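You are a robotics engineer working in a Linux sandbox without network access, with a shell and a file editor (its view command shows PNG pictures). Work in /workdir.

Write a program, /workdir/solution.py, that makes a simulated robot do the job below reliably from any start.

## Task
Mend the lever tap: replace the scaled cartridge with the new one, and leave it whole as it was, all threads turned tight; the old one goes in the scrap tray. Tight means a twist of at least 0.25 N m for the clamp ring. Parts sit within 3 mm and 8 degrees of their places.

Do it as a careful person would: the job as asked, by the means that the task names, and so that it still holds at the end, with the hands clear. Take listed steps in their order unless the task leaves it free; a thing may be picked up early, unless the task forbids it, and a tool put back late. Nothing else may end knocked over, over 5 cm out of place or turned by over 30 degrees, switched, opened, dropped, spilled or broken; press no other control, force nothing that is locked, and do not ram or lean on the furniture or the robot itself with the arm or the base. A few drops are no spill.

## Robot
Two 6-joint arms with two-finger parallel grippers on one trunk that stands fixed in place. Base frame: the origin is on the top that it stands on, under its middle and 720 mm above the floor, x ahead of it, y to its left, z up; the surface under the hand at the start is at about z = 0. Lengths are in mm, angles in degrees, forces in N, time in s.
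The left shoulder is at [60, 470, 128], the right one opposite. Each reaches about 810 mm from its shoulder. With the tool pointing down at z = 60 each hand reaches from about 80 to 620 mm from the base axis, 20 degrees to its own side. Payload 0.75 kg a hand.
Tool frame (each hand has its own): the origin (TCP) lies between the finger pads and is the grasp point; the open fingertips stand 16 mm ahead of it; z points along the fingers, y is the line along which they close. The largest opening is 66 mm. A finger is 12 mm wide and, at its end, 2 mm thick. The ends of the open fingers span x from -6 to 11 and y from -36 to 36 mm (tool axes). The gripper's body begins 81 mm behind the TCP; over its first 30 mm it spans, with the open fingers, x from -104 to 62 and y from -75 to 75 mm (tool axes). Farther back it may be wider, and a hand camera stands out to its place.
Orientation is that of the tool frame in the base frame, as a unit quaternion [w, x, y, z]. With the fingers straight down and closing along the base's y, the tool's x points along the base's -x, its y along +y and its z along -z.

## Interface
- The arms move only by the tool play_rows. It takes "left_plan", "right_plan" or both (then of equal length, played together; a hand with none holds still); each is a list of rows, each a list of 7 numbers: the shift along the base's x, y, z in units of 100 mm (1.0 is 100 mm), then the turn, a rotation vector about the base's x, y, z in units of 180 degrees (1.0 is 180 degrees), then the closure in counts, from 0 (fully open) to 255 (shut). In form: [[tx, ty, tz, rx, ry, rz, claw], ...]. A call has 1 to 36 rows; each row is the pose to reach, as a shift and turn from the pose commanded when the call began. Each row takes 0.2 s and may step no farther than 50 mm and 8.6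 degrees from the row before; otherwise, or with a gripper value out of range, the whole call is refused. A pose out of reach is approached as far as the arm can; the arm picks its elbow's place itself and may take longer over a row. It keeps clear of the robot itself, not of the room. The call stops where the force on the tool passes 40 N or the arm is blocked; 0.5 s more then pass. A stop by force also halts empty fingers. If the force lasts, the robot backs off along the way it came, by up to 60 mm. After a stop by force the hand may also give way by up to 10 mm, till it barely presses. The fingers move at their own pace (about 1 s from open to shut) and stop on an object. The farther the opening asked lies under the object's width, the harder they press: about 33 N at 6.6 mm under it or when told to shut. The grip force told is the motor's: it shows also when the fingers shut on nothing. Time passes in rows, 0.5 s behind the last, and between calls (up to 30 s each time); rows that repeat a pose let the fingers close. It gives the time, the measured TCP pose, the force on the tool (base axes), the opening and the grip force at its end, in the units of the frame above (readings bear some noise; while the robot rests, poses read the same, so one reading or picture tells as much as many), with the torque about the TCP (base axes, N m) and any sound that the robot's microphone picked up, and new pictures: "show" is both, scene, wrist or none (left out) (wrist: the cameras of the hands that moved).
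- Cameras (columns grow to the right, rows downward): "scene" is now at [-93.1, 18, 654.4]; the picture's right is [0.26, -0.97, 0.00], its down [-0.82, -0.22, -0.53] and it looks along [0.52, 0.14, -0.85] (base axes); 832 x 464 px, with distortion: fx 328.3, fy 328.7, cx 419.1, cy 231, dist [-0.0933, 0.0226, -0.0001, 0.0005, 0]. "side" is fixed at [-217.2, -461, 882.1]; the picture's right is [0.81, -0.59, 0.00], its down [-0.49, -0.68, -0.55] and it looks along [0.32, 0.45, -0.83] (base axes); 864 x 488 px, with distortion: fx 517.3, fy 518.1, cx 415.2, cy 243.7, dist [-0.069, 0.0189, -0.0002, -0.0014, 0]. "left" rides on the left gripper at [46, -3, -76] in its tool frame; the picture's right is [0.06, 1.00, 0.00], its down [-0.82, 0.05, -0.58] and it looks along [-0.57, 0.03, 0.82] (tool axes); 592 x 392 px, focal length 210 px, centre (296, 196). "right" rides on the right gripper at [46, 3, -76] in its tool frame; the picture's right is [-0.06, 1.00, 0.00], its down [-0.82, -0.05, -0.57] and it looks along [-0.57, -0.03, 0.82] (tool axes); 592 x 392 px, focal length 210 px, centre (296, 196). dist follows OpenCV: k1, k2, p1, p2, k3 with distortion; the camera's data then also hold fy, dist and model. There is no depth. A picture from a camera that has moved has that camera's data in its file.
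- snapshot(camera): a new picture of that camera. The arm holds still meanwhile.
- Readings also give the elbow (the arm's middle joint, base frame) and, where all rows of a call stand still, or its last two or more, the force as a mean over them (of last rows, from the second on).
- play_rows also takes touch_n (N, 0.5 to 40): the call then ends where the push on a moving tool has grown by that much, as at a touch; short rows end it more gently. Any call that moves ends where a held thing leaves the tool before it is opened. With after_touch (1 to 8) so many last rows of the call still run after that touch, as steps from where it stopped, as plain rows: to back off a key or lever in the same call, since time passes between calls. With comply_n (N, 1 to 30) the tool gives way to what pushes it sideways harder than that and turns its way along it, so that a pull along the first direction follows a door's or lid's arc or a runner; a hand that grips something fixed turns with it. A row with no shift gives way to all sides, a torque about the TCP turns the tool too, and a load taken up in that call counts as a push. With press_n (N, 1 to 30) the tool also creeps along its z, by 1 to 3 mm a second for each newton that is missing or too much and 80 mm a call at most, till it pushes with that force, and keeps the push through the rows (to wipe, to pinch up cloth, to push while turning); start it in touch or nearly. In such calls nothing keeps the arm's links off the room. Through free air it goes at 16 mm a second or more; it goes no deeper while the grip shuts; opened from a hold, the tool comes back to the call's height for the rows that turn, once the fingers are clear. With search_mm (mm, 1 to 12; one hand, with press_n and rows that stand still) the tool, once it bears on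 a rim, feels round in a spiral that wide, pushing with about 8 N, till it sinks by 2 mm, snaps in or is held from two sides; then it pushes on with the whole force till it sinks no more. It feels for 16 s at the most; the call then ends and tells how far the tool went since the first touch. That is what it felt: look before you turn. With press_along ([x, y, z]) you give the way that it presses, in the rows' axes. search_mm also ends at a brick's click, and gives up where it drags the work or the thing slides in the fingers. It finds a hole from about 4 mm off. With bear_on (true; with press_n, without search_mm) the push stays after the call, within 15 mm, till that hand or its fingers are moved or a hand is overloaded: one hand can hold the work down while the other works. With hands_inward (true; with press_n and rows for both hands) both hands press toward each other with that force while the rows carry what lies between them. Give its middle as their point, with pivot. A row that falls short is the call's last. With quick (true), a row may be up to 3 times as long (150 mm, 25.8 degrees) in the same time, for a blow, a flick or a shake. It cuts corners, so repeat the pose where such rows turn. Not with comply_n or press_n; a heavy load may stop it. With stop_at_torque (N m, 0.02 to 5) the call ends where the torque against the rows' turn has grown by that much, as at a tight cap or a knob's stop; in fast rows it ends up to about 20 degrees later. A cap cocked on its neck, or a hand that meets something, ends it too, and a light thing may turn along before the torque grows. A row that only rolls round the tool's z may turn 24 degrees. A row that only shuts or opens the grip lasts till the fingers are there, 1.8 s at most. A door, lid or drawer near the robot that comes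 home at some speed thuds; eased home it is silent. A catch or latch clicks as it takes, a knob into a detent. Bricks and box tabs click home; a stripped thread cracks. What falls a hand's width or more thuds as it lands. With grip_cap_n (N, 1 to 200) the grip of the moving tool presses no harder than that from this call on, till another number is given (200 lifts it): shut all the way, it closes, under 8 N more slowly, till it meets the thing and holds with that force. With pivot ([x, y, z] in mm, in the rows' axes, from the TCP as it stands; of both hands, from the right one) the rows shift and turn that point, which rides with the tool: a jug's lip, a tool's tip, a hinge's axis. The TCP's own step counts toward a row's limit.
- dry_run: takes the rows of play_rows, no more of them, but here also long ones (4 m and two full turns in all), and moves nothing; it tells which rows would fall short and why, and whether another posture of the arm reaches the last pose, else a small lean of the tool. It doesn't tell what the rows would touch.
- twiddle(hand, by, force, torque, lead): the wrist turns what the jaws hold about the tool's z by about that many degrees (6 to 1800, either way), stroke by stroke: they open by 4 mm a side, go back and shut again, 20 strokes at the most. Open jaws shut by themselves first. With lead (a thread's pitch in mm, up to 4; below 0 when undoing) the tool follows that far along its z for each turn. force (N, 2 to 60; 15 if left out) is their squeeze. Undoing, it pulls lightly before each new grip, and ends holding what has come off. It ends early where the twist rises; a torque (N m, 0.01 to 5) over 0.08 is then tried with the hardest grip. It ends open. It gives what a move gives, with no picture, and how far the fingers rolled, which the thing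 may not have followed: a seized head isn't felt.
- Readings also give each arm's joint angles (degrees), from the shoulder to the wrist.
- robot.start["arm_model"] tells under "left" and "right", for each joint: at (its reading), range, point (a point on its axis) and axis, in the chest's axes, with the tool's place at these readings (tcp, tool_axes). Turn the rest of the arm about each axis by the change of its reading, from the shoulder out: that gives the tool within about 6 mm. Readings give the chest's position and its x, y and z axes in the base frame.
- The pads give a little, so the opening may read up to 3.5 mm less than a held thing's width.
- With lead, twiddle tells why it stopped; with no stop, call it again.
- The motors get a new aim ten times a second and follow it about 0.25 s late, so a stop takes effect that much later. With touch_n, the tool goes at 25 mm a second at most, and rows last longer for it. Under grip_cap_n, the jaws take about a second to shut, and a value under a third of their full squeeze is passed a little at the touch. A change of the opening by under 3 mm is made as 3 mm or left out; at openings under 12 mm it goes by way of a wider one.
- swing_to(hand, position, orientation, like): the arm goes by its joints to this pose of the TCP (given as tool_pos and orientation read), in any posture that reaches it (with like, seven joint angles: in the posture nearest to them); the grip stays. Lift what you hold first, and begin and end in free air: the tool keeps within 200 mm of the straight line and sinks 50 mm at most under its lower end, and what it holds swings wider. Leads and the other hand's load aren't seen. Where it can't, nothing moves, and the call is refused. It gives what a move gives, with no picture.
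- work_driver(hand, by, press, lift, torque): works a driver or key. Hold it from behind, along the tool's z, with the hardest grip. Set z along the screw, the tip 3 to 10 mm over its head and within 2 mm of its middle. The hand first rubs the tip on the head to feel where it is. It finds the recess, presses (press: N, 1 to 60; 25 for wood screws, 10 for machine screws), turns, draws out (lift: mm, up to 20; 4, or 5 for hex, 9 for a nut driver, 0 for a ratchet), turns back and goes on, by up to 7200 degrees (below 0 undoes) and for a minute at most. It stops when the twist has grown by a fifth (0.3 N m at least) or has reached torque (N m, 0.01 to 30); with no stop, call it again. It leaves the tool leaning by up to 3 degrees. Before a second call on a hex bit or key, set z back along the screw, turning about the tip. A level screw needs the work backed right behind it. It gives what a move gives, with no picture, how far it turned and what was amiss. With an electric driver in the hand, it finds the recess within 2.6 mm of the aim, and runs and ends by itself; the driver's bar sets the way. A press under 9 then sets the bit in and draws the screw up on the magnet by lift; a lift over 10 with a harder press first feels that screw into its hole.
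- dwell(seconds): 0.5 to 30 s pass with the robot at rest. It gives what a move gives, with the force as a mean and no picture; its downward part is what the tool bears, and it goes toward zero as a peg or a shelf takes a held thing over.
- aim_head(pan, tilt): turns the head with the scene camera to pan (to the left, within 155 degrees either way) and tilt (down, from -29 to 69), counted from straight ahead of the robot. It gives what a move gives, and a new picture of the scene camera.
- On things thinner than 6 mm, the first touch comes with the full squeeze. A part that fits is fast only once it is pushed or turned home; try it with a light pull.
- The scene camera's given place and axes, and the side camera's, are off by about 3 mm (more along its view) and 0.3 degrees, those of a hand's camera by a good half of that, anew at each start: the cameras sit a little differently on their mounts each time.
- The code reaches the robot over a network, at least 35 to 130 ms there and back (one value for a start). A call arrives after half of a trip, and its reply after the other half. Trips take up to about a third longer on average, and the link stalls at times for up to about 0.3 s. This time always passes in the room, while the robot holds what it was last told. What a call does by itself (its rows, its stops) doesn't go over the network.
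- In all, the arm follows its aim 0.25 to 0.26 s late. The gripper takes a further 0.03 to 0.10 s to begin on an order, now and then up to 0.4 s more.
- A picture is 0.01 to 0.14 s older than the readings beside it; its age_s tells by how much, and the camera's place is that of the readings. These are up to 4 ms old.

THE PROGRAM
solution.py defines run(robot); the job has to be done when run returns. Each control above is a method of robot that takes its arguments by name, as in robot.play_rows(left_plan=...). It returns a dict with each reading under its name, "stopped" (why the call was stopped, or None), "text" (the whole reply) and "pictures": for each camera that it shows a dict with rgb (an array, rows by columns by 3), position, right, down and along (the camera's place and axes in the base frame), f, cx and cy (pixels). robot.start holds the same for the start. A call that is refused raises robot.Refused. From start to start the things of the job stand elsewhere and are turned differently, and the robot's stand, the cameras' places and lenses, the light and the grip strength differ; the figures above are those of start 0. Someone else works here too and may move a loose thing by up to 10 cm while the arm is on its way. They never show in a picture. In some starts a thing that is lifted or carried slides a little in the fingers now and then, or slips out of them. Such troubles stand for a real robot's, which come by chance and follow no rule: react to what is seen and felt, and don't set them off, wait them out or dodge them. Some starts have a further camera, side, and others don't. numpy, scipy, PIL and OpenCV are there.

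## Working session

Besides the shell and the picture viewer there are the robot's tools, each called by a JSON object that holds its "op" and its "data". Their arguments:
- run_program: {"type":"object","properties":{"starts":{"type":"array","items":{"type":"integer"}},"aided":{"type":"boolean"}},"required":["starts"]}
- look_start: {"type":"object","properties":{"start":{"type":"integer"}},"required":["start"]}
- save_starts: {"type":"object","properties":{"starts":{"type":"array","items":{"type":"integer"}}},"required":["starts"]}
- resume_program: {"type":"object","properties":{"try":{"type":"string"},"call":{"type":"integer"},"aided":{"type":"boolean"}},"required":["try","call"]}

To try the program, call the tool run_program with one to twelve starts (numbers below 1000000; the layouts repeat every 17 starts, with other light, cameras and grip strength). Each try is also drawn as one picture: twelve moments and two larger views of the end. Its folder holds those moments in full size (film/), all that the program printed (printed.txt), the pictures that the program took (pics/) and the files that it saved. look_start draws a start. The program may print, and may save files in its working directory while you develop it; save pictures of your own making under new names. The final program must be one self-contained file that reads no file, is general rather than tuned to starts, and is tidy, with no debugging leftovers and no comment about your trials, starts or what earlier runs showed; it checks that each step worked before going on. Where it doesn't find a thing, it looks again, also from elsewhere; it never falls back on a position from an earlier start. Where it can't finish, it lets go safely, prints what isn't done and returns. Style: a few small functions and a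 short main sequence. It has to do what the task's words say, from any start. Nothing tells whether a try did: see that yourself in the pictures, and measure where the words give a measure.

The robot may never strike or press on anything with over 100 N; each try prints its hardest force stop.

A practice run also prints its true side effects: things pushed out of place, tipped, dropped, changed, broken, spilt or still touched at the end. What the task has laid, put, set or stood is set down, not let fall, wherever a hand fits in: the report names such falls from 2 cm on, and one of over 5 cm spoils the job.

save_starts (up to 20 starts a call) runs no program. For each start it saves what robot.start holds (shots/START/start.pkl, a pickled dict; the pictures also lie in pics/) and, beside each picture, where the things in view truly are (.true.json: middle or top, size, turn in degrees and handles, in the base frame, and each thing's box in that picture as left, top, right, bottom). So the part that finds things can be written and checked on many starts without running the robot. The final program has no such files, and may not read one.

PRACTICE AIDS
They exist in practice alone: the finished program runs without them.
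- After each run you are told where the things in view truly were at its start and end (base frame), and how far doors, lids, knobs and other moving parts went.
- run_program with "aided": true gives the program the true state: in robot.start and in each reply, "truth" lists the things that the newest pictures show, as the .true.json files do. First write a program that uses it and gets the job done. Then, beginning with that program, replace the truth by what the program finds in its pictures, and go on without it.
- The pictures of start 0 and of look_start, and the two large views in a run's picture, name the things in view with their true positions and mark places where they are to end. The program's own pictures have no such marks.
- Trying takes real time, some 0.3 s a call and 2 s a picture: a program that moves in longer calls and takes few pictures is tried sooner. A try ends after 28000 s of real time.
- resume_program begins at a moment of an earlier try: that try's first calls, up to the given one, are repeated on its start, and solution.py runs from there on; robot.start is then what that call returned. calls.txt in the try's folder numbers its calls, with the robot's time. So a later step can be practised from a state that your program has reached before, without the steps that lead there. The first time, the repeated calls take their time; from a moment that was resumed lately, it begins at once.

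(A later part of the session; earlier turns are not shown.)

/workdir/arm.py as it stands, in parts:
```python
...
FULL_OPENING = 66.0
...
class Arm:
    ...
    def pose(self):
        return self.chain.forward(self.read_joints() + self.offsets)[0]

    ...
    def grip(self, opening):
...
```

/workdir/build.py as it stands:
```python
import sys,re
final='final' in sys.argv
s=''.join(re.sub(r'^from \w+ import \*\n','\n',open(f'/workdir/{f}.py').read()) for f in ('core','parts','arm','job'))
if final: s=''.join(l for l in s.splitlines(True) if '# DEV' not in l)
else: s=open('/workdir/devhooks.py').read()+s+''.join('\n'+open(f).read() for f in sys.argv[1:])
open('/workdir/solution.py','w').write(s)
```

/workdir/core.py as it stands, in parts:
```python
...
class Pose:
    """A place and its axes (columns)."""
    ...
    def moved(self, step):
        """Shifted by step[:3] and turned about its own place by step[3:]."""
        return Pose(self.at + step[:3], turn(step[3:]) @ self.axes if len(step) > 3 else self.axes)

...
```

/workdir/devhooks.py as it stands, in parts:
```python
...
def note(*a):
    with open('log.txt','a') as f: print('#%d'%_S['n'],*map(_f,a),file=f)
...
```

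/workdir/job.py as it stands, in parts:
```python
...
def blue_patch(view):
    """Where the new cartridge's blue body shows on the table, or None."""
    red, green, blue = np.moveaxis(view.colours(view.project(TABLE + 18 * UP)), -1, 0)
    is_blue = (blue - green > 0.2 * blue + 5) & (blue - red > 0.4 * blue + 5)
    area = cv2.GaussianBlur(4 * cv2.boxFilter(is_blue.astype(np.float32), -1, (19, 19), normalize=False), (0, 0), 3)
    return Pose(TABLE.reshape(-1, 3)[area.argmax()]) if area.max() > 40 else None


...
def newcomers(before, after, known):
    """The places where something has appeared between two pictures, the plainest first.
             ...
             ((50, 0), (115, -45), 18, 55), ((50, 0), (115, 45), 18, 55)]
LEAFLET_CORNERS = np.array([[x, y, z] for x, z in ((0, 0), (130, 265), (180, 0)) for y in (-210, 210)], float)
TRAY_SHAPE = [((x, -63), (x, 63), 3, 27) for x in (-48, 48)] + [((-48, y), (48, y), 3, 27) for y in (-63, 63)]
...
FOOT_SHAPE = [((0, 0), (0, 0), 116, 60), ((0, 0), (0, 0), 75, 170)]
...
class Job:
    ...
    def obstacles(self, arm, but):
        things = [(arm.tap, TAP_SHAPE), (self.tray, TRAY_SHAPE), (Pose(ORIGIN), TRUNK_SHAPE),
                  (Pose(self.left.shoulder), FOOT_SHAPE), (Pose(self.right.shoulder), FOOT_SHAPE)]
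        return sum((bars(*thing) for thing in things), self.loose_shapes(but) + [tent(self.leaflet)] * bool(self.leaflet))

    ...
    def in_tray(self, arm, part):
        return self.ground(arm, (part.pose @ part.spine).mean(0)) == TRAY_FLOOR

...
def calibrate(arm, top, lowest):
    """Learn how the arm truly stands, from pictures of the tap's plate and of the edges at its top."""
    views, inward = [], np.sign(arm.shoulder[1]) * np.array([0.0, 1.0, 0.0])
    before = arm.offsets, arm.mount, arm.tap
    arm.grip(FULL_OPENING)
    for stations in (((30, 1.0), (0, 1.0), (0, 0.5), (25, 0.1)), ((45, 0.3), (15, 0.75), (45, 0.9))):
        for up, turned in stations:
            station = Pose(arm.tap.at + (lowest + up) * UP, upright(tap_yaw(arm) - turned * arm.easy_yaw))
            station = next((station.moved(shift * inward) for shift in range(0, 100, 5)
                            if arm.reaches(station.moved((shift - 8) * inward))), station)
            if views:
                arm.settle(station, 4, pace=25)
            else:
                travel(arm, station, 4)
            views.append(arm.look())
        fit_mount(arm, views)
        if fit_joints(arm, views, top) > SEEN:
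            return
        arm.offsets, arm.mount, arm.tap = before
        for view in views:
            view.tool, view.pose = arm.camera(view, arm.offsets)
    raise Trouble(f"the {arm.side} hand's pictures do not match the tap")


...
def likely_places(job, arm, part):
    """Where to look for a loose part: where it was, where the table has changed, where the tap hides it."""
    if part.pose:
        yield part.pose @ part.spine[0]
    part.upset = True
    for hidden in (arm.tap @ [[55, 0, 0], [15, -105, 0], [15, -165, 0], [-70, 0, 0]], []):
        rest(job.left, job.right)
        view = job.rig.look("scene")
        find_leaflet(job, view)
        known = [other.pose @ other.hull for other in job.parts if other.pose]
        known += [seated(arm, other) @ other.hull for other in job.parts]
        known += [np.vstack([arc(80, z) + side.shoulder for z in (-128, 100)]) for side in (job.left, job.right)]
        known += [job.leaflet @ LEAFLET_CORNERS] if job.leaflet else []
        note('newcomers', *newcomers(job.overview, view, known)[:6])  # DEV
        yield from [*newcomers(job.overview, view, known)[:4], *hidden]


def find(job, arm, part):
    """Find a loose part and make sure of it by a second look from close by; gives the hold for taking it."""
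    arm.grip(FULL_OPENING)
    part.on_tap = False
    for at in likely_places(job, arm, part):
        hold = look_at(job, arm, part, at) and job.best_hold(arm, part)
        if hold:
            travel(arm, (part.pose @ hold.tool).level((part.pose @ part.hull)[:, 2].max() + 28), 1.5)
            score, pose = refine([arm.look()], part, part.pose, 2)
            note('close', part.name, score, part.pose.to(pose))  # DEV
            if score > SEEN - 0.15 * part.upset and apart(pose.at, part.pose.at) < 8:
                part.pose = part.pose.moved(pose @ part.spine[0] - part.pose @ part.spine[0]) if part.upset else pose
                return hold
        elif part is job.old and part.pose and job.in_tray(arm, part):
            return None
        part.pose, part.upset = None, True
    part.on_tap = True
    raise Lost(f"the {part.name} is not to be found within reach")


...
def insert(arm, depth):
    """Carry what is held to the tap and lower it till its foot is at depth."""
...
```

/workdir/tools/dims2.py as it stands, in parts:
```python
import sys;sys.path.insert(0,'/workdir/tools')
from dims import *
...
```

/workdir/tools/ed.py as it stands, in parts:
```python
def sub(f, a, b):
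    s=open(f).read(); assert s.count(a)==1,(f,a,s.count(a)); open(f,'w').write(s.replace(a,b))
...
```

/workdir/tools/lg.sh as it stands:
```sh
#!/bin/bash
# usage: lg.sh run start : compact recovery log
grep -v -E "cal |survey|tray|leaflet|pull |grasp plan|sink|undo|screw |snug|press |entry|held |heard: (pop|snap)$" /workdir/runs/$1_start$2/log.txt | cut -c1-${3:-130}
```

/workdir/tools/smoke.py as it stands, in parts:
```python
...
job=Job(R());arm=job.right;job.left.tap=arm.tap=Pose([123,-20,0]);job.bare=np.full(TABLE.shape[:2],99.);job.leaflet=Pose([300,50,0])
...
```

```bash
cd /workdir; tools/lg.sh 035 10 220 | head -70; echo ======; tools/lg.sh 035 12 220 | grep -v "NOT SEEN" | head -120
```

```text
#0 == find the tap
#3 == sight the tap with the right hand
#15 inspect handle 0.61 [1.2 0.5 -1.6] 1.68 0.00
#19 grasp handle 41.40 [-0.7 -0.3 0.1 0.1 -0.1 0.2]
#22 parking handle [14.1 -202.0 18.0] 89.23 -0.00 1 17.68 again 90.00 0.00
#23 DROP handle row 2 of 21 [160.9 -74.5 195.0]
#24 TROUBLE the handle slipped out of the fingers
#28 newcomers
#35 sight handle 0.32 [249.1 -104.1 21.3] 173.75 90.00
#35    truth [173.0, -107.0, 137.0] tilt 3 NOT SEEN
#39   >> [208.8 -175.4 138.3] stopped in row 3 (right hand): the force on the tool passed its limit at 40 N (the readings are from after the stop)
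#39 TROUBLE the right hand did not get to [ 212. -171.  130.]
#43 newcomers
#50 sight handle 0.41 [215.7 -99.6 43.8] -175.48 105.36
#50    truth [173.0, -107.0, 139.0] tilt 0 NOT SEEN
#54   >> [209.4 -175.2 139.3] stopped in row 3 (right hand): the force on the tool passed its limit at 43 N (the readings are from after the stop)
#54 TROUBLE the right hand did not get to [ 212. -171.  130.]
#58 newcomers
#65 sight handle 0.36 [253.7 -96.7 1.4] -13.41 0.00
#65    truth [173.0, -107.0, 139.0] tilt 0 NOT SEEN
#69   >> [213.1 -175.8 140.0] stopped in row 3 (right hand): the force on the tool passed its limit at 46 N (the readings are from after the stop)
#69 TROUBLE the right hand did not get to [ 212. -171.  130.]
======
#0 == find the tap
#3 == sight the tap with the right hand
#15 inspect handle 0.61 [0.8 0.2 -2.1] 2.24 0.00
#21 grasp handle 41.20 [0.9 -0.2 -0.1 0.2 0.1 0.1]
#24 parking handle [70.1 -202.0 18.0] 89.06 0.00 1 17.31 again 90.00 -0.00
#25 DROP handle row 6 of 21 [131.3 -63.4 195.0]
#26   >> [115.4 -101.4 207.0] heard: thud
#26 TROUBLE the handle slipped out of the fingers
#30 newcomers [114.0 -66.0 0.0] [290.0 8.0 0.0] [286.0 54.0 0.0]
#36 sight handle 0.64 [105.1 -51.7 17.6] 52.36 90.00
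#36    truth [123.0, -89.0, 16.0] tilt 90 seen
#40 close handle 0.60 [-1.3 -0.8 1.5 0.0 -0.0 0.0]
#44 grasp handle 7.90 [-1.1 1.2 0.3 0.2 0.0 0.1]
#55 parking handle [124.2 -205.0 27.8] 90.00 -12.43 1 12.86 again 0.00 -20.00
#58 down handle [0.2 1.2 -0.3 0.6 -0.3 -0.3]
#67 sight handle 0.63 [103.3 -244.9 20.2] -172.40 90.00
#67    truth [115.0, -208.0, 16.0] tilt 90 seen
#70 close handle 0.59 [0.4 -2.7 0.0 -0.0 0.0 0.7]
#75 grasp handle 40.50 [-0.5 0.1 -1.6 -0.3 -0.1 -0.4]
#88 parking handle [294.5 -388.4 25.5] 142.94 -50.00 7 10.34 again 45.00 -0.00
#91 down handle [2.1 -0.3 -0.5 0.2 -0.3 -0.2]
#92 rolled [0.2 2.6 1.0 0.2 0.6 0.2] [-5.8 1.4 5.8] 40.0
#101 sight handle 0.45 [266.1 -371.5 16.5] -22.81 61.17
#103 newcomers [242.0 -362.0 0.0] [290.0 10.0 0.0] [286.0 56.0 0.0] [56.0 -14.0 0.0]
#110 sight handle 0.77 [233.3 -357.0 27.7] -22.24 177.26
#110    truth [217.0, -394.0, 13.0] tilt 177 seen
#114 close handle 0.84 [-2.1 -1.0 -0.4 0.0 0.0 0.4]
#118 grasp handle 41.20 [0.6 0.5 0.2 0.2 -0.1 -0.2]
#121 parking handle [-1.1 -206.3 32.7] -119.94 -50.00 11 12.45 again 90.00 -0.00
#125 down handle [0.4 0.2 0.8 -0.1 0.0 0.2]
#126 rolled [-0.3 -3.3 0.1 -0.7 -0.0 0.1] [-0.8 -6.8 2.0] 40.9
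#136 sight handle 0.64 [-6.1 -212.3 -3.4] -15.56 0.00
#136    truth [-17.0, -249.0, 16.0] tilt 0 seen
#140 close handle 0.04 [0.3 -0.3 0.4 0.0 0.0 -0.3]
#142 newcomers [0.0 -278.0 0.0] [292.0 8.0 0.0] [286.0 56.0 0.0]
#149 sight handle 0.68 [-4.6 -270.3 -2.7] -10.98 0.00
#149    truth [-12.0, -307.0, 16.0] tilt 0 seen
#154 close handle 0.60 [2.1 -0.2 1.6 0.0 0.0 -0.3]
#158 inspect dome cover 0.74 [0.3 -0.6 -0.3] 1.30 0.00
#163 grasp dome cover 47.90 [0.5 0.2 0.8 -0.2 -0.1 0.3]
#166 parking dome cover [182.0 -300.0 18.5] 90.00 -0.00 1 17.28 again 90.00 0.00
#169 down dome cover [-1.2 -0.2 2.1 -0.1 0.3 0.2]
#172 sight dome cover 0.76 [179.8 -304.1 1.2] -0.00 0.00
#172    truth [178.0, -306.0, 10.0] tilt 0 seen
#175 inspect clamp ring 0.64 [-0.6 -0.1 0.2] 2.30 0.00
#255 parking clamp ring [252.0 -360.0 28.0] 90.00 0.00 1 16.02 again 90.00 0.00
#258 down clamp ring [-0.6 -0.8 2.9 -0.1 -0.0 0.2]
#261 sight clamp ring 0.89 [251.2 -360.1 1.9] 90.08 0.00
#261    truth [249.0, -362.0, 10.0] tilt 0 seen
#261 == clear the right hand
#262 == sight the tap with the left hand
#270 == scrap the old cartridge
#273 inspect old cartridge 0.74 [-0.4 -1.0 -1.0] 0.16 0.00
#280 grasp old cartridge 22.60 [1.2 1.0 -1.2 0.2 0.1 0.1]
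#282 DROP old cartridge row 5 of 16 [178.5 119.7 198.0]
#283 TROUBLE the old cartridge slipped out of the fingers
#288 newcomers [186.0 200.0 0.0] [198.0 360.0 0.0] [284.0 56.0 0.0] [138.0 316.0 0.0]
#295 sight old cartridge 0.66 [173.9 170.7 14.3] 85.74 73.51
#295    truth [177.0, 208.0, 27.0] tilt 73 seen
#298 close old cartridge 0.85 [-0.6 -0.9 -0.4 -0.0 0.0 0.2]
#301 grasp old cartridge 22.60 [0.1 -0.1 0.9 0.1 0.2 0.0]
#304 parking old cartridge [60.5 228.0 49.1] 180.00 40.00 2 14.02 again 180.00 0.00
#307 down old cartridge [0.4 0.5 -2.0 0.0 -0.1 -0.0]
#308 rolled [3.5 1.2 -0.7 0.3 -0.4 -0.0] [5.3 5.4 4.3] 23.2
#317 sight old cartridge 0.72 [69.2 229.6 -0.2] -1.14 0.00
#317    truth [70.0, 232.0, 37.0] tilt 0 seen
#320 close old cartridge 0.71 [-0.2 0.0 0.3 -0.0 -0.0 -0.0]
#325 grasp old cartridge 22.60 [0.2 -0.1 0.8 -0.1 -0.0 -0.1]
#331 down old cartridge [-0.5 0.4 0.2 0.1 0.1 0.1]
#334 sight old cartridge 0.68 [185.3 292.2 4.0] -0.00 0.00
#334    truth [186.0, 294.0, 41.0] tilt 0 seen
#335 == fit the new cartridge
#340 sight new cartridge 0.32 [21.0 -13.2 0.0] 0.14 0.00
#342 newcomers [46.0 -34.0 0.0] [206.0 360.0 0.0] [142.0 312.0 0.0] [230.0 294.0 0.0] [162.0 238.0 0.0] [286.0 58.0 0.0]
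#349 sight new cartridge 0.29 [18.6 -24.3 55.3] 81.04 136.54
#356 sight new cartridge 0.29 [268.0 1.5 56.8] 129.79 135.00
#363 sight new cartridge 0.21 [199.1 -91.7 55.1] 98.53 135.00
#369 sight new cartridge 0.20 [152.3 -137.6 11.9] -9.38 45.00
#375 sight new cartridge 0.23 [144.9 61.4 35.0] -108.09 90.00
#377 newcomers [46.0 -34.0 0.0] [206.0 360.0 0.0] [142.0 314.0 0.0] [230.0 294.0 0.0] [158.0 238.0 0.0] [210.0 232.0 0.0]
#383 sight new cartridge 0.32 [21.2 -23.0 55.3] 87.93 135.00
#386 newcomers [46.0 -34.0 0.0] [142.0 314.0 0.0] [230.0 294.0 0.0] [210.0 360.0 0.0] [158.0 238.0 0.0] [284.0 56.0 0.0]
#394 sight new cartridge 0.21 [28.9 19.1 56.6] -82.81 124.49
#400 sight new cartridge 0.37 [158.8 338.8 2.2] -0.77 16.67
#406 sight new cartridge 0.27 [210.4 320.9 20.5] -71.45 90.00
#412 sight new cartridge 0.25 [173.8 351.9 59.4] -14.17 135.00
#419 sight new cartridge 0.24 [232.7 37.9 10.5] 37.81 46.96
#426 sight new cartridge 0.23 [188.9 -60.8 74.8] -2.19 180.00
#432 sight new cartridge 0.25 [151.3 -142.1 73.9] -0.12 180.00
#439 sight new cartridge 0.26 [132.7 69.6 37.2] -97.98 90.00
#441 newcomers [46.0 -34.0 0.0] [142.0 314.0 0.0] [208.0 360.0 0.0] [230.0 292.0 0.0] [162.0 238.0 0.0] [284.0 56.0 0.0]
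#448 sight new cartridge 0.20 [17.3 20.7 54.9] -100.85 135.00
#454 sight new cartridge 0.39 [159.9 338.7 -0.3] -1.33 18.06
#461 sight new cartridge 0.23 [173.3 351.3 59.4] -10.81 135.00
#467 sight new cartridge 0.28 [215.6 283.2 60.0] -136.10 135.00
#467 TROUBLE the new cartridge is not to be found within reach
#473 inspect new cartridge 0.33 [-1.6 -0.2 1.8] 1.47 0.00
#475 inspect new cartridge 0.46 [-2.5 -8.2 18.6] 2.20 2.81
#478 newcomers [44.0 -34.0 0.0] [142.0 314.0 0.0] [200.0 360.0 0.0] [230.0 296.0 0.0] [180.0 238.0 0.0] [286.0 58.0 0.0]
#484 sight new cartridge 0.37 [18.2 -24.4 54.5] 80.25 135.00
#491 sight new cartridge 0.30 [271.8 -3.2 55.6] 139.93 135.00
#498 sight new cartridge 0.22 [199.5 -91.1 55.5] 112.85 135.00
#504 sight new cartridge 0.22 [149.8 -133.7 13.7] -10.64 45.00
#510 sight new cartridge 0.18 [143.4 60.0 35.6] -107.06 90.00
#512 newcomers [46.0 -34.0 0.0] [142.0 314.0 0.0] [206.0 360.0 0.0] [230.0 296.0 0.0] [158.0 238.0 0.0] [286.0 60.0 0.0]
#518 sight new cartridge 0.28 [20.0 -24.6 56.4] 80.87 135.00
#520 newcomers [46.0 -34.0 0.0] [142.0 314.0 0.0] [202.0 360.0 0.0] [230.0 294.0 0.0] [158.0 238.0 0.0] [284.0 56.0 0.0]
#526 sight new cartridge 0.21 [37.4 -28.2 13.6] 100.74 45.00
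#532 sight new cartridge 0.37 [159.0 339.1 2.2] -1.71 17.58
#539 sight new cartridge 0.24 [179.2 362.0 21.3] -102.35 90.00
#545 sight new cartridge 0.27 [215.1 282.5 58.7] -136.73 135.00
#551 sight new cartridge 0.27 [258.7 0.3 0.4] -0.63 7.47
#558 sight new cartridge 0.22 [188.9 -61.3 73.7] -4.12 180.00
#564 sight new cartridge 0.18 [146.9 -77.4 17.5] -72.97 90.00
#571 sight new cartridge 0.18 [118.2 41.7 90.8] -0.39 180.00
#573 newcomers [46.0 -34.0 0.0] [142.0 314.0 0.0] [230.0 292.0 0.0] [206.0 360.0 0.0] [160.0 238.0 0.0] [284.0 56.0 0.0]
#579 sight new cartridge 0.33 [29.0 16.9 54.2] -80.18 127.01
#585 sight new cartridge 0.41 [155.0 339.0 -0.2] -1.97 10.18
#591 sight new cartridge 0.28 [210.7 321.5 22.0] -71.94 90.00
#597 sight new cartridge 0.25 [176.7 351.2 59.0] -13.64 135.00
```

```bash
cd /workdir; cat tools/exp_slip.py tools/cfg.py tools/lg.sh tools/smoke.py; ls runs/035_start10 runs/035_start10/pics | head -80
```

```text
# harness: open the claw at a random row of some carrying travels, like a natural slip
_sight = sight
def sight(job, arm, views, part, around):
    t = [q for q in _S['truth'] or [] if q['name'].endswith(part.name) or part.name == 'old cartridge' and q['name'].startswith('scaled')]
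    seen = _sight(job, arm, views, part, around)
    if t: note('   truth', t[0]['centre'], 'tilt', t[0].get('tilt'), 'seen' if seen else 'NOT SEEN')
    return seen
_travel = travel
_X = dict(rng=None, left={})
def travel(arm, goal, within=2.0):
    if _X['rng'] is None:
        _X['rng'] = np.random.default_rng(int(abs(sum(arm.rig.robot.start['right_tool_pos']) * 1000)) + SALT)
        r = _X['rng']
        _X['left'] = {n: int(r.integers(1, 3)) for n in WHO}
        _X['left'].update({n: 1 for n in WHO if 'cartridge' in n})
    part = arm.part
    if part and part.name in _X['left']:
        _X['left'][part.name] -= 1
        if _X['left'][part.name] == 0:
            path, start = [], arm.pose()
            for g in route(arm, goal):
                step = start.to(g)
                count = int(max(np.linalg.norm(step[:3]) / 30, np.linalg.norm(step[3:]) / 7)) + 1
                path += [start.moved(step * k / count) for k in range(1, count + 1)]
                start = g
            k = int(_X['rng'].integers(2, max(3, min(len(path) - 2, 12))))
            steps, arm.slack = arm.steps(path[:k + 3])
            plan = arm.plan(steps, 255)
            for row in plan[arm.side + '_plan'][k:]: row[6] = claw_for(arm.hold.width + 8)
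            arm.rig.call('play_rows', **plan)
            note('DROP', part.name, 'row', k, 'of', len(path), path[k].at)
            arm.play(np.zeros((3, 6)))
    _travel(arm, goal, within)
SALT=1; WHO=['handle','old cartridge','new cartridge']
#!/bin/bash
# usage: lg.sh run start : compact recovery log
grep -v -E "cal |survey|tray|leaflet|pull |grasp plan|sink|undo|screw |snug|press |entry|held |heard: (pop|snap)$" /workdir/runs/$1_start$2/log.txt | cut -c1-${3:-130}
from lv import *
import solution as S,time
S.note=lambda *a:None
s0=pickle.load(open('/workdir/shots/0/start.pkl','rb'))
class R:
    start=s0
    def dry_run(self,**k):
        assert all(len(v)<=36 for v in k.values()),'rows'
        return {'text':''}
job=Job(R());arm=job.right;job.left.tap=arm.tap=Pose([123,-20,0]);job.bare=np.full(TABLE.shape[:2],99.);job.leaflet=Pose([300,50,0])
for part in job.parts[:4]:
    part.upset=True
    for poses in part.stances():
        part.pose=poses[0].moved(np.array([220,-260,0]));t=time.time()
        h=job.best_hold(arm,part)
        if not h: print(part.name,tilt_of(part.pose.axes),'NO HOLD');continue
        arm.part,arm.hold=part,h;path,place=job.parking(arm,arm);arm.part=None
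        print(part.name,'%.0f'%tilt_of(part.pose.axes),'hold %.0f %.0f'%(yaw_of(h.tool.axes),lean_of(h.tool.axes)),h.rough,'| lay',len(path),'%.0f'%lean_of(path[0].axes),'z %.0f %.0f'%((path[0]@PADS)[2],(path[-1]@PADS)[2]),'%.1fs'%(time.time()-t))
    part.pose=None
runs/035_start10:
calls.txt
film
film.png
log.txt
moves.pkl
pics
printed.txt
solution.py
trace.txt
v005.pkl
v007.pkl
v009.pkl
v011.pkl
v015.pkl
v033.pkl
v035.pkl
v047.pkl
v050.pkl
v063.pkl
v065.pkl

runs/035_start10/pics:
000_left.json
000_left.png
000_right.json
000_right.png
000_scene.json
000_scene.png
000_side.json
000_side.png
005_scene.json
005_scene.png
008_right.json
008_right.png
010_right.json
010_right.png
012_right.json
012_right.png
015_right.json
015_right.png
019_right.json
019_right.png
027_scene.json
027_scene.png
031_scene.json
031_scene.png
035_scene.json
035_scene.png
041_right.json
041_right.png
043_right.json
043_right.png
050_scene.json
050_scene.png
054_scene.json
054_scene.png
059_right.json
059_right.png
062_right.json
062_right.png
068_scene.json
068_scene.png
071_scene.json
071_scene.png
077_right.json
077_right.png
079_right.json
079_right.png
085_scene.json
085_scene.png
```

```bash
cd /workdir; ls runs/035_start12/pics | grep scene | grep png | head -30; grep -n "survey\|tray\|leaflet\|>>" runs/035_start12/log.txt | head -30; cat shots/12/pics/*scene*.true.json 2>/dev/null | head -c 1500
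```

```text
000_scene.png
005_scene.png
030_scene.png
035_scene.png
039_scene.png
059_scene.png
095_scene.png
124_scene.png
142_scene.png
167_scene.png
192_scene.png
286_scene.png
317_scene.png
321_scene.png
336_scene.png
377_scene.png
413_scene.png
422_scene.png
479_scene.png
506_scene.png
516_scene.png
551_scene.png
559_scene.png
614_scene.png
639_scene.png
650_scene.png
685_scene.png
694_scene.png
748_scene.png
773_scene.png
2:#3 survey 0.64 [172.9 32.1 -0.1] -0.07
3:#3 tray 0.91 [188.1 293.5 -0.5] -1.12
4:#3 leaflet 0.93 [350.8 -31.8 0.2] -17.47
10:#22   >> [175.1 35.6 167.1] heard: pop
14:#26   >> [115.4 -101.4 207.0] heard: thud
16:#30 leaflet 0.93 [351.0 -32.5 0.1] -17.35
35:#103 leaflet 0.93 [350.7 -32.6 0.2] -17.18
49:#142 leaflet 0.93 [351.1 -32.2 0.1] -17.38
58:#164   >> [173.3 36.2 175.0] heard: pop
89:#288 leaflet 0.93 [351.2 -32.1 0.2] -17.27
104:#328 tray below 0.65 [-1.6 -2.1 -0.2 -0.0 0.0 0.9]
112:#342 leaflet 0.93 [350.7 -32.5 0.1] -17.21
124:#377 leaflet 0.93 [351.0 -32.4 0.1] -17.31
128:#386 leaflet 0.93 [351.1 -32.2 0.1] -17.41
146:#441 leaflet 0.92 [350.9 -32.5 0.2] -17.30
159:#478 leaflet 0.92 [350.9 -32.4 0.2] -17.27
171:#512 leaflet 0.92 [351.2 -32.3 0.2] -17.33
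175:#520 leaflet 0.93 [350.6 -32.4 0.2] -17.43
193:#573 leaflet 0.93 [351.2 -32.3 0.2] -17.31
206:#609 leaflet 0.93 [350.8 -32.1 0.3] -17.54
218:#643 leaflet 0.92 [350.7 -32.5 0.2] -17.23
222:#652 leaflet 0.93 [351.2 -32.2 0.1] -17.41
240:#705 leaflet 0.93 [350.8 -32.5 0.2] -17.38
253:#740 leaflet 0.93 [351.3 -32.5 0.1] -17.34
265:#773 leaflet 0.93 [350.6 -32.8 0.2] -17.10
269:#781 leaflet 0.93 [351.3 -32.4 0.1] -17.39
287:#837 leaflet 0.93 [350.9 -32.3 0.1] -17.32
{"time_s": 0.0, "things": [{"name": "new cartridge", "centre": [62.0, -56.0, 37.0], "size": [35.0, 35.0, 74.0], "yaw": 88.0, "tilt": 0, "foot_top_z": [0.0, 74.0], "box": [468, 322, 490, 345]}, {"name": "dome cover", "centre": [173.0, 30.0, 113.0], "size": [48.0, 49.0, 19.0], "yaw": -90.0, "tilt": 0, "foot_top_z": [103.0, 122.0], "box": [435, 238, 464, 262]}, {"name": "tap handle", "centre": [173.0, -7.0, 139.0], "size": [116.0, 42.0, 32.0], "yaw": -90.0, "tilt": 0, "foot_top_z": [123.0, 155.0], "box": [438, 226, 511, 255]}, {"name": "tap scrap", "top": [188.0, 290.0, 4.0], "size": [124.0, 94.0], "yaw": -90.0}, {"name": "lever tap leaflet", "centre": [443.0, -62.0, 133.0], "size": [420.0, 193.0, 265.0], "yaw": -107.0, "tilt": 0, "foot_top_z": [0.0, 265.0], "box": [411, 29, 667, 250]}, {"name": "scrap tray", "centre": [188.0, 290.0, 14.0], "size": [130.0, 100.0, 28.0], "yaw": -90.0, "tilt": 0, "foot_top_z": [0.0, 28.0], "box": [288, 204, 362, 262]}]}
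```

View /workdir/runs/035_start12/film.png

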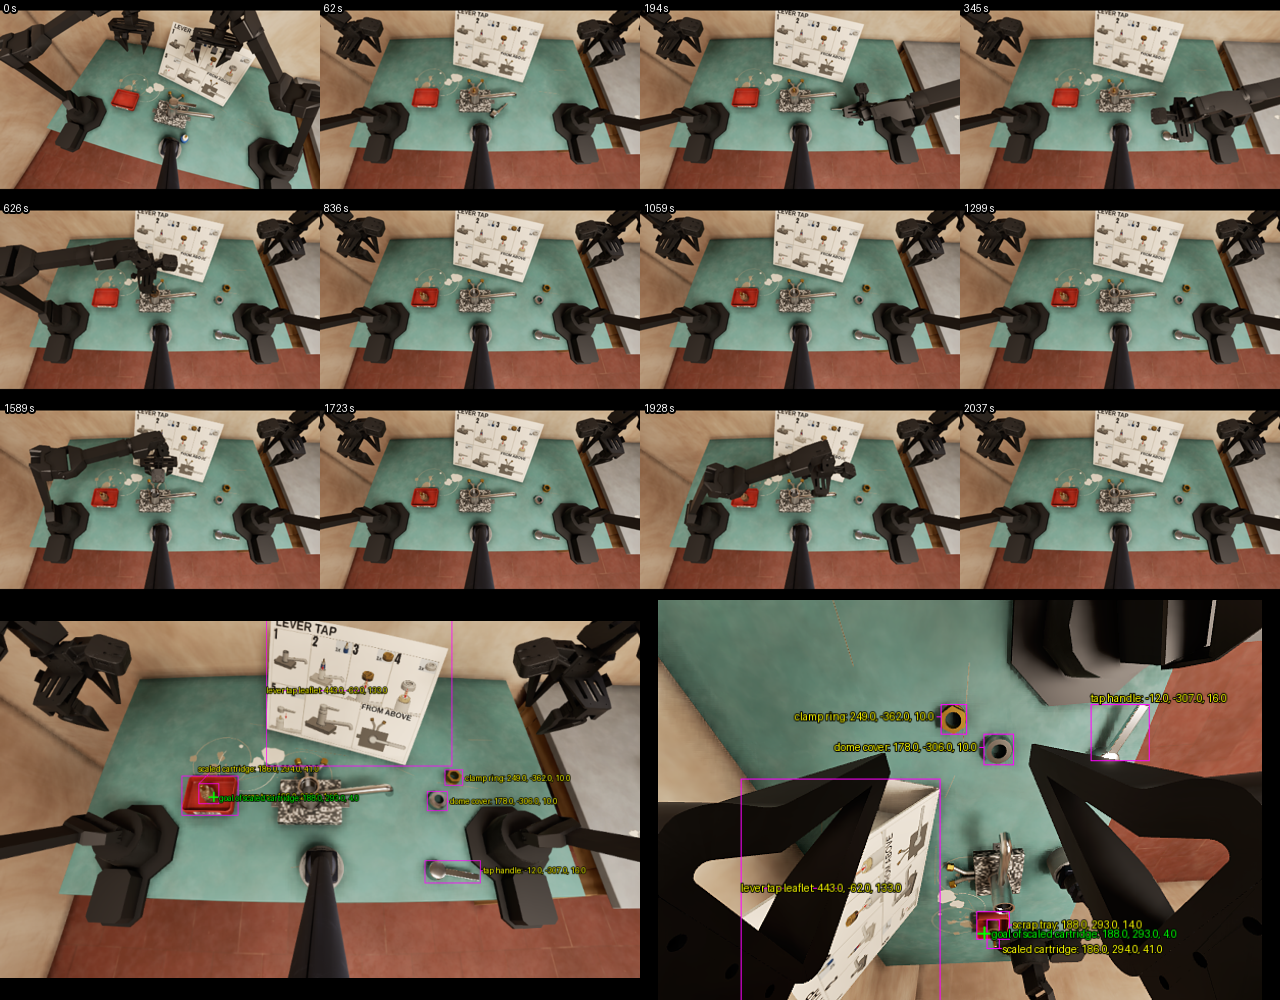

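```bash
cd /workdir; cat > tmp/e1.py <<'EOF'
import sys; sys.path.insert(0,'/workdir/tools')
from ed import *
sub('job.py','''        note('newcomers', *newcomers(job.overview, view, known)[:6])  # DEV
        yield from [*newcomers(job.overview, view, known)[:4], *hidden]
''','''        note('newcomers', *newcomers(job.overview, view, known)[:6])  # DEV
        patch = part is job.new and blue_patch(view)
        yield from [patch.at] if patch else []
        yield from [*newcomers(job.overview, view, known)[:4], *hidden]
''')
sub('job.py','''    arm.grip(FULL_OPENING)
    part.on_tap = False
    for at in likely_places''','''    arm.grip(FULL_OPENING)
    for at in likely_places''')
sub('job.py','''    if part.pose:
        yield part.pose @ part.spine[0]
    part.upset = True
''','''    if part.pose:
        yield part.pose @ part.spine[0]
    part.upset = part.on_tap = True
''')
sub('job.py','''                part.pose = part.pose.moved(pose @ part.spine[0] - part.pose @ part.spine[0]) if part.upset else pose
                return hold
        elif part is job.old and part.pose and job.in_tray(arm, part):
            return None
        part.pose, part.upset = None, True
    part.on_tap = True
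''','''                part.pose = part.pose.moved(pose @ part.spine[0] - part.pose @ part.spine[0]) if part.upset else pose
                part.on_tap = False
                return hold
        elif part is job.old and part.pose and job.in_tray(arm, part):
            part.on_tap = False
            return None
        part.pose, part.upset = None, True
''')
sub('job.py','''                  (Pose(self.left.shoulder), FOOT_SHAPE), (Pose(self.right.shoulder), FOOT_SHAPE)]
''','''                  (Pose(self.left.shoulder), FOOT_SHAPE), (Pose(self.right.shoulder), FOOT_SHAPE),
                  (self.handle.on_tap and not self.handle.pose and arm.part is not self.handle and arm.tap, LEVER_SHAPE)]
''')
sub('job.py','''LEAFLET_CORNERS =''','''LEVER_SHAPE = [((0, 0), (0, -94), 10, 157)]
LEAFLET_CORNERS =''')
EOF
cat tools/ed.py; python3 tmp/e1.py; python3 build.py; cd tools; python3 smoke.py | tail -8
```

```text
def sub(f, a, b):
    s=open(f).read(); assert s.count(a)==1,(f,a,s.count(a)); open(f,'w').write(s.replace(a,b))
def between(f, a, b, new):
    s=open(f).read(); i=s.index(a); j=s.index(b,i); open(f,'w').write(s[:i]+new+s[j:])
clamp ring 90 hold -180 40 False | lay 1 40 z 10 10 3.8s
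clamp ring 135 hold 180 90 False | lay 6 40 z 21 15 5.8s
clamp ring 180 hold -90 130 False | lay 10 40 z 19 16 7.3s
old cartridge 0 hold 90 0 False | lay 1 0 z 45 45 2.8s
old cartridge 45 hold 180 0 False | lay 1 0 z 45 45 3.0s
old cartridge 90 hold 180 40 False | lay 1 40 z 44 44 5.7s
old cartridge 135 hold 180 90 False | lay 9 40 z 42 44 7.1s
old cartridge 180 hold -90 130 False | lay 16 40 z 17 44 7.2s
```

{"op": "run_program", "data": {"starts": [57,58,59,60,61,62,63,64,65,66,67,68]}}

```text
start 57: the program ran to its end; ended at 755 s after 446 calls; force stops 0; side effects: none; picture: runs/036_start57/film.png
truly, at the start (base frame, mm): new cartridge middle [34.0, -182.0, 37.0], turned -104.0 degrees; dome cover middle [173.0, -20.0, 113.0], turned -90.0 degrees; tap handle middle [173.0, -57.0, 139.0], turned -90.0 degrees; tap scrap top [188.0, 240.0, 4.0], turned -90.0 degrees; lever tap leaflet middle [417.0, -98.0, 133.0], turned -96.0 degrees; scrap tray middle [188.0, 240.0, 14.0], turned -90.0 degrees
truly, at the end (base frame, mm): new cartridge middle [173.0, -20.0, 104.0], turned -104.0 degrees; clamp ring middle [173.0, -20.0, 106.0], turned 61.0 degrees; dome cover middle [173.0, -20.0, 113.0], turned -91.0 degrees; tap handle middle [172.0, -57.0, 139.0], turned -91.0 degrees; scaled cartridge middle [189.0, 240.0, 41.0], turned 148.0 degrees; tap scrap top [188.0, 240.0, 4.0], turned -90.0 degrees; scrap tray middle [188.0, 240.0, 14.0], turned -90.0 degrees; lever tap leaflet middle [417.0, -98.0, 133.0], turned -96.0 degrees
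The tap is mended.

start 58: the program ran to its end; ended at 629 s after 382 calls; force stops 0; side effects: none; picture: runs/036_start58/film.png
truly, at the start (base frame, mm): new cartridge middle [158.0, -242.0, 37.0], turned -106.0 degrees; dome cover middle [173.0, -20.0, 113.0], turned -90.0 degrees; tap handle middle [173.0, -57.0, 139.0], turned -90.0 degrees; tap scrap top [188.0, 240.0, 4.0], turned -90.0 degrees; lever tap leaflet middle [464.0, -152.0, 133.0], turned -88.0 degrees; scrap tray middle [188.0, 240.0, 14.0], turned -90.0 degrees
truly, at the end (base frame, mm): new cartridge middle [173.0, -20.0, 104.0], turned -87.0 degrees; clamp ring middle [173.0, -20.0, 106.0], turned 61.0 degrees; dome cover middle [173.0, -20.0, 113.0], turned -89.0 degrees; tap handle middle [172.0, -57.0, 139.0], turned -91.0 degrees; scaled cartridge middle [188.0, 239.0, 41.0], turned -91.0 degrees; tap scrap top [188.0, 240.0, 4.0], turned -90.0 degrees; scrap tray middle [188.0, 240.0, 14.0], turned -90.0 degrees; lever tap leaflet middle [464.0, -152.0, 133.0], turned -88.0 degrees
The tap is mended.

start 59: the program ran to its end; ended at 638 s after 406 calls; force stops 0; side effects: none; picture: runs/036_start59/film.png
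truly, at the start (base frame, mm): new cartridge middle [71.0, -221.0, 37.0], turned -34.0 degrees; dome cover middle [123.0, 30.0, 113.0], turned -90.0 degrees; tap handle middle [123.0, -7.0, 139.0], turned -90.0 degrees; tap scrap top [138.0, 290.0, 4.0], turned -90.0 degrees; lever tap leaflet middle [405.0, 55.0, 133.0], turned -92.0 degrees; scrap tray middle [138.0, 290.0, 14.0], turned -90.0 degrees
truly, at the end (base frame, mm): new cartridge middle [123.0, 30.0, 104.0], turned -34.0 degrees; clamp ring middle [123.0, 30.0, 106.0], turned 60.0 degrees; dome cover middle [123.0, 30.0, 113.0], turned -91.0 degrees; tap handle middle [123.0, -7.0, 139.0], turned -91.0 degrees; scaled cartridge middle [135.0, 290.0, 41.0], turned -89.0 degrees; tap scrap top [138.0, 290.0, 4.0], turned -90.0 degrees; scrap tray middle [138.0, 290.0, 14.0], turned -90.0 degrees; lever tap leaflet middle [405.0, 55.0, 133.0], turned -92.0 degrees
The tap is mended.

start 60: the program ran to its end; ended at 663 s after 395 calls; force stops 0; side effects: none; picture: runs/036_start60/film.png
truly, at the start (base frame, mm): new cartridge middle [38.0, -253.0, 37.0], turned 86.0 degrees; dome cover middle [123.0, 30.0, 113.0], turned -90.0 degrees; tap handle middle [123.0, -7.0, 139.0], turned -90.0 degrees; tap scrap top [138.0, 290.0, 4.0], turned -90.0 degrees; lever tap leaflet middle [414.0, 100.0, 133.0], turned -107.0 degrees; scrap tray middle [138.0, 290.0, 14.0], turned -90.0 degrees
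truly, at the end (base frame, mm): new cartridge middle [123.0, 30.0, 104.0], turned 85.0 degrees; clamp ring middle [123.0, 30.0, 106.0], turned 62.0 degrees; dome cover middle [123.0, 30.0, 113.0], turned -90.0 degrees; tap handle middle [122.0, -7.0, 139.0], turned -91.0 degrees; scaled cartridge middle [138.0, 290.0, 41.0], turned -87.0 degrees; tap scrap top [138.0, 290.0, 4.0], turned -90.0 degrees; scrap tray middle [138.0, 290.0, 14.0], turned -90.0 degrees; lever tap leaflet middle [414.0, 100.0, 133.0], turned -107.0 degrees
The tap is mended.

start 61: the program ran to its end; ended at 759 s after 411 calls; force stops 0; side effects: none; picture: runs/036_start61/film.png
truly, at the start (base frame, mm): new cartridge middle [141.0, -245.0, 37.0], turned -66.0 degrees; dome cover middle [173.0, -70.0, 113.0], turned -90.0 degrees; tap handle middle [173.0, -107.0, 139.0], turned -90.0 degrees; tap scrap top [188.0, 190.0, 4.0], turned -90.0 degrees; lever tap leaflet middle [432.0, -174.0, 133.0], turned -102.0 degrees; scrap tray middle [188.0, 190.0, 14.0], turned -90.0 degrees
truly, at the end (base frame, mm): new cartridge middle [173.0, -70.0, 104.0], turned 15.0 degrees; clamp ring middle [173.0, -70.0, 106.0], turned 60.0 degrees; dome cover middle [173.0, -70.0, 113.0], turned -92.0 degrees; tap handle middle [172.0, -107.0, 139.0], turned -91.0 degrees; scaled cartridge middle [178.0, 204.0, 41.0], turned -88.0 degrees; tap scrap top [188.0, 190.0, 4.0], turned -90.0 degrees; scrap tray middle [188.0, 190.0, 14.0], turned -90.0 degrees; lever tap leaflet middle [432.0, -174.0, 133.0], turned -102.0 degrees
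The tap is mended.

start 62: the program ran to its end; ended at 638 s after 399 calls; force stops 0; side effects: none; picture: runs/036_start62/film.png
truly, at the start (base frame, mm): new cartridge middle [220.0, -221.0, 37.0], turned 77.0 degrees; dome cover middle [123.0, -20.0, 113.0], turned -90.0 degrees; tap handle middle [123.0, -57.0, 139.0], turned -90.0 degrees; tap scrap top [138.0, 240.0, 4.0], turned -90.0 degrees; lever tap leaflet middle [425.0, -29.0, 133.0], turned -77.0 degrees; scrap tray middle [138.0, 240.0, 14.0], turned -90.0 degrees
truly, at the end (base frame, mm): new cartridge middle [123.0, -20.0, 104.0], turned 77.0 degrees; clamp ring middle [123.0, -20.0, 106.0], turned -178.0 degrees; dome cover middle [123.0, -20.0, 113.0], turned -91.0 degrees; tap handle middle [123.0, -57.0, 139.0], turned -91.0 degrees; scaled cartridge middle [134.0, 240.0, 41.0], turned -83.0 degrees; tap scrap top [138.0, 240.0, 4.0], turned -90.0 degrees; scrap tray middle [138.0, 240.0, 14.0], turned -90.0 degrees
The tap is mended.

start 63: the program ran to its end; ended at 836 s after 487 calls; force stops 0; side effects: none; picture: runs/036_start63/film.png
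truly, at the start (base frame, mm): new cartridge middle [62.0, -56.0, 37.0], turned 88.0 degrees; dome cover middle [173.0, 30.0, 113.0], turned -90.0 degrees; tap handle middle [173.0, -7.0, 139.0], turned -90.0 degrees; tap scrap top [188.0, 290.0, 4.0], turned -90.0 degrees; lever tap leaflet middle [443.0, -62.0, 133.0], turned -107.0 degrees; scrap tray middle [188.0, 290.0, 14.0], turned -90.0 degrees
truly, at the end (base frame, mm): new cartridge middle [173.0, 30.0, 104.0], turned -174.0 degrees; clamp ring middle [173.0, 30.0, 106.0], turned -59.0 degrees; dome cover middle [173.0, 30.0, 113.0], turned -45.0 degrees; tap handle middle [172.0, -7.0, 139.0], turned -91.0 degrees; scaled cartridge middle [190.0, 289.0, 41.0], turned -85.0 degrees; tap scrap top [188.0, 290.0, 4.0], turned -90.0 degrees; scrap tray middle [188.0, 290.0, 14.0], turned -90.0 degrees; lever tap leaflet middle [443.0, -62.0, 133.0], turned -107.0 degrees
The tap is mended.

start 64: the program ran to its end; ended at 659 s after 393 calls; force stops 0; side effects: none; picture: runs/036_start64/film.png
truly, at the start (base frame, mm): new cartridge middle [47.0, -322.0, 37.0], turned 55.0 degrees; dome cover middle [123.0, 30.0, 113.0], turned -90.0 degrees; tap handle middle [123.0, -7.0, 139.0], turned -90.0 degrees; tap scrap top [138.0, 290.0, 4.0], turned -90.0 degrees; lever tap leaflet middle [417.0, -19.0, 133.0], turned -84.0 degrees; scrap tray middle [138.0, 290.0, 14.0], turned -90.0 degrees
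truly, at the end (base frame, mm): new cartridge middle [123.0, 30.0, 104.0], turned 55.0 degrees; clamp ring middle [123.0, 30.0, 106.0], turned 62.0 degrees; dome cover middle [123.0, 30.0, 113.0], turned -89.0 degrees; tap handle middle [122.0, -7.0, 139.0], turned -91.0 degrees; scaled cartridge middle [136.0, 290.0, 41.0], turned -87.0 degrees; tap scrap top [138.0, 290.0, 4.0], turned -90.0 degrees; scrap tray middle [138.0, 290.0, 14.0], turned -90.0 degrees
The tap is mended.

start 65: the program ran to its end; ended at 674 s after 396 calls; force stops 0; side effects: none; picture: runs/036_start65/film.png
truly, at the start (base frame, mm): new cartridge middle [110.0, -265.0, 37.0], turned 172.0 degrees; dome cover middle [173.0, -20.0, 113.0], turned -90.0 degrees; tap handle middle [173.0, -57.0, 139.0], turned -90.0 degrees; tap scrap top [188.0, 240.0, 4.0], turned -90.0 degrees; lever tap leaflet middle [479.0, 18.0, 133.0], turned -75.0 degrees; scrap tray middle [188.0, 240.0, 14.0], turned -90.0 degrees
truly, at the end (base frame, mm): new cartridge middle [173.0, -20.0, 104.0], turned 167.0 degrees; clamp ring middle [173.0, -20.0, 106.0], turned -82.0 degrees; dome cover middle [173.0, -20.0, 113.0], turned -91.0 degrees; tap handle middle [172.0, -57.0, 139.0], turned -91.0 degrees; scaled cartridge middle [188.0, 239.0, 41.0], turned -88.0 degrees; tap scrap top [188.0, 240.0, 4.0], turned -90.0 degrees; scrap tray middle [188.0, 240.0, 14.0], turned -90.0 degrees
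The tap is mended.

start 66: the program ran to its end; ended at 644 s after 389 calls; force stops 0; side effects: none; picture: runs/036_start66/film.png
truly, at the start (base frame, mm): new cartridge middle [212.0, -251.0, 37.0], turned -8.0 degrees; dome cover middle [173.0, -20.0, 113.0], turned -90.0 degrees; tap handle middle [173.0, -57.0, 139.0], turned -90.0 degrees; tap scrap top [188.0, 240.0, 4.0], turned -90.0 degrees; lever tap leaflet middle [454.0, -74.0, 133.0], turned -74.0 degrees; scrap tray middle [188.0, 240.0, 14.0], turned -90.0 degrees
truly, at the end (base frame, mm): new cartridge middle [173.0, -20.0, 104.0], turned -17.0 degrees; clamp ring middle [173.0, -20.0, 106.0], turned 31.0 degrees; dome cover middle [173.0, -20.0, 113.0], turned -92.0 degrees; tap handle middle [172.0, -57.0, 139.0], turned -91.0 degrees; scaled cartridge middle [190.0, 241.0, 41.0], turned -85.0 degrees; tap scrap top [188.0, 240.0, 4.0], turned -90.0 degrees; scrap tray middle [188.0, 240.0, 14.0], turned -90.0 degrees; lever tap leaflet middle [454.0, -74.0, 133.0], turned -74.0 degrees
The tap is mended.

start 67: the program ran to its end; ended at 572 s after 355 calls; force stops 0; side effects: none; picture: runs/036_start67/film.png
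truly, at the start (base frame, mm): new cartridge middle [152.0, -268.0, 37.0], turned -152.0 degrees; dome cover middle [123.0, -70.0, 113.0], turned -90.0 degrees; tap handle middle [123.0, -107.0, 139.0], turned -90.0 degrees; tap scrap top [138.0, 190.0, 4.0], turned -90.0 degrees; lever tap leaflet middle [390.0, -139.0, 133.0], turned -102.0 degrees
truly, at the end (base frame, mm): new cartridge middle [123.0, -70.0, 104.0], turned 148.0 degrees; clamp ring middle [123.0, -70.0, 106.0], turned 60.0 degrees; dome cover middle [123.0, -70.0, 113.0], turned -90.0 degrees; tap handle middle [123.0, -107.0, 139.0], turned -90.0 degrees; scaled cartridge middle [134.0, 188.0, 41.0], turned -89.0 degrees; tap scrap top [138.0, 190.0, 4.0], turned -90.0 degrees; lever tap leaflet middle [390.0, -139.0, 133.0], turned -102.0 degrees; scrap tray middle [138.0, 190.0, 14.0], turned -90.0 degrees
The tap is mended.

start 68: the program ran to its end; ended at 654 s after 397 calls; force stops 0; side effects: none; picture: runs/036_start68/film.png
truly, at the start (base frame, mm): new cartridge middle [101.0, -281.0, 37.0], turned 159.0 degrees; dome cover middle [123.0, -20.0, 113.0], turned -90.0 degrees; tap handle middle [123.0, -57.0, 139.0], turned -90.0 degrees; tap scrap top [138.0, 240.0, 4.0], turned -90.0 degrees; lever tap leaflet middle [383.0, 50.0, 133.0], turned -79.0 degrees; scrap tray middle [138.0, 240.0, 14.0], turned -90.0 degrees
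truly, at the end (base frame, mm): new cartridge middle [123.0, -20.0, 104.0], turned 151.0 degrees; dome cover middle [123.0, -20.0, 113.0], turned -90.0 degrees; tap handle middle [122.0, -57.0, 139.0], turned -91.0 degrees; scaled cartridge middle [137.0, 237.0, 41.0], turned -87.0 degrees; tap scrap top [138.0, 240.0, 4.0], turned -90.0 degrees; scrap tray middle [138.0, 240.0, 14.0], turned -90.0 degrees; lever tap leaflet middle [383.0, 50.0, 133.0], turned -79.0 degrees
The tap is mended.
```

```bash
cd /workdir; for f in core parts arm job; do cp $f.py old/${f}_v4c.py; done; for s in 57 58 59 60 61 62 63 64 65 66 67 68; do echo "--- $s"; grep -E "TROUBLE|newcomers|regrip missed|parking.* [2-9] [-0-9.]+ again|>>.*(thud|limit|blocked|crack)" runs/036_start$s/log.txt | cut -c1-150; grep snug runs/036_start$s/log.txt | tail -1; done
```

```text
--- 57
#150   >> [182.4 137.3 208.5] heard: thud | stopped in row 10 (left hand): the held thing left the tool
#150 TROUBLE the old cartridge slipped out of the fingers
#155 newcomers [110.0 198.0 0.0] [272.0 14.0 0.0]
#384 TROUBLE the handle slipped out of the fingers
#390 newcomers [296.0 -386.0 0.0] [236.0 240.0 0.0] [270.0 16.0 0.0] [208.0 296.0 0.0]
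#321 snug [-0.2 0.3 0.7] 90.71
--- 58
#200 newcomers [296.0 -434.0 0.0] [204.0 286.0 0.0] [228.0 226.0 0.0] [280.0 8.0 0.0]
#276 snug [-0.1 0.3 0.6] 92.01
--- 59
#292 snug [0.2 0.1 0.7] 90.44
--- 60
#284 snug [-0.1 0.0 0.7] 92.23
--- 61
#338 newcomers [116.0 -226.0 0.0] [128.0 -282.0 0.0] [186.0 240.0 0.0] [258.0 -36.0 0.0]
#269 snug [0.3 0.3 0.8] 91.59
--- 62
#286 snug [0.0 0.1 0.8] 89.53
--- 63
#349 TROUBLE the fingers missed the dome cover
#360 newcomers [174.0 -372.0 0.0] [48.0 -34.0 0.0] [232.0 284.0 0.0] [206.0 344.0 0.0] [156.0 268.0 0.0] [288.0 52.0 0.0]
#330 snug [-0.1 0.4 0.7] 91.08
--- 64
#266 snug [0.0 -0.1 0.6] -27.93
--- 65
#286 snug [0.0 0.5 0.6] 68.44
--- 66
#276 snug [-0.3 0.1 0.7] 60.92
--- 67
#258 snug [0.3 0.2 0.8] 89.76
--- 68
#194 newcomers [-2.0 -304.0 0.0] [224.0 -6.0 0.0] [110.0 256.0 0.0] [182.0 244.0 0.0]
#295 snug [0.3 0.3 0.6] 89.90
```

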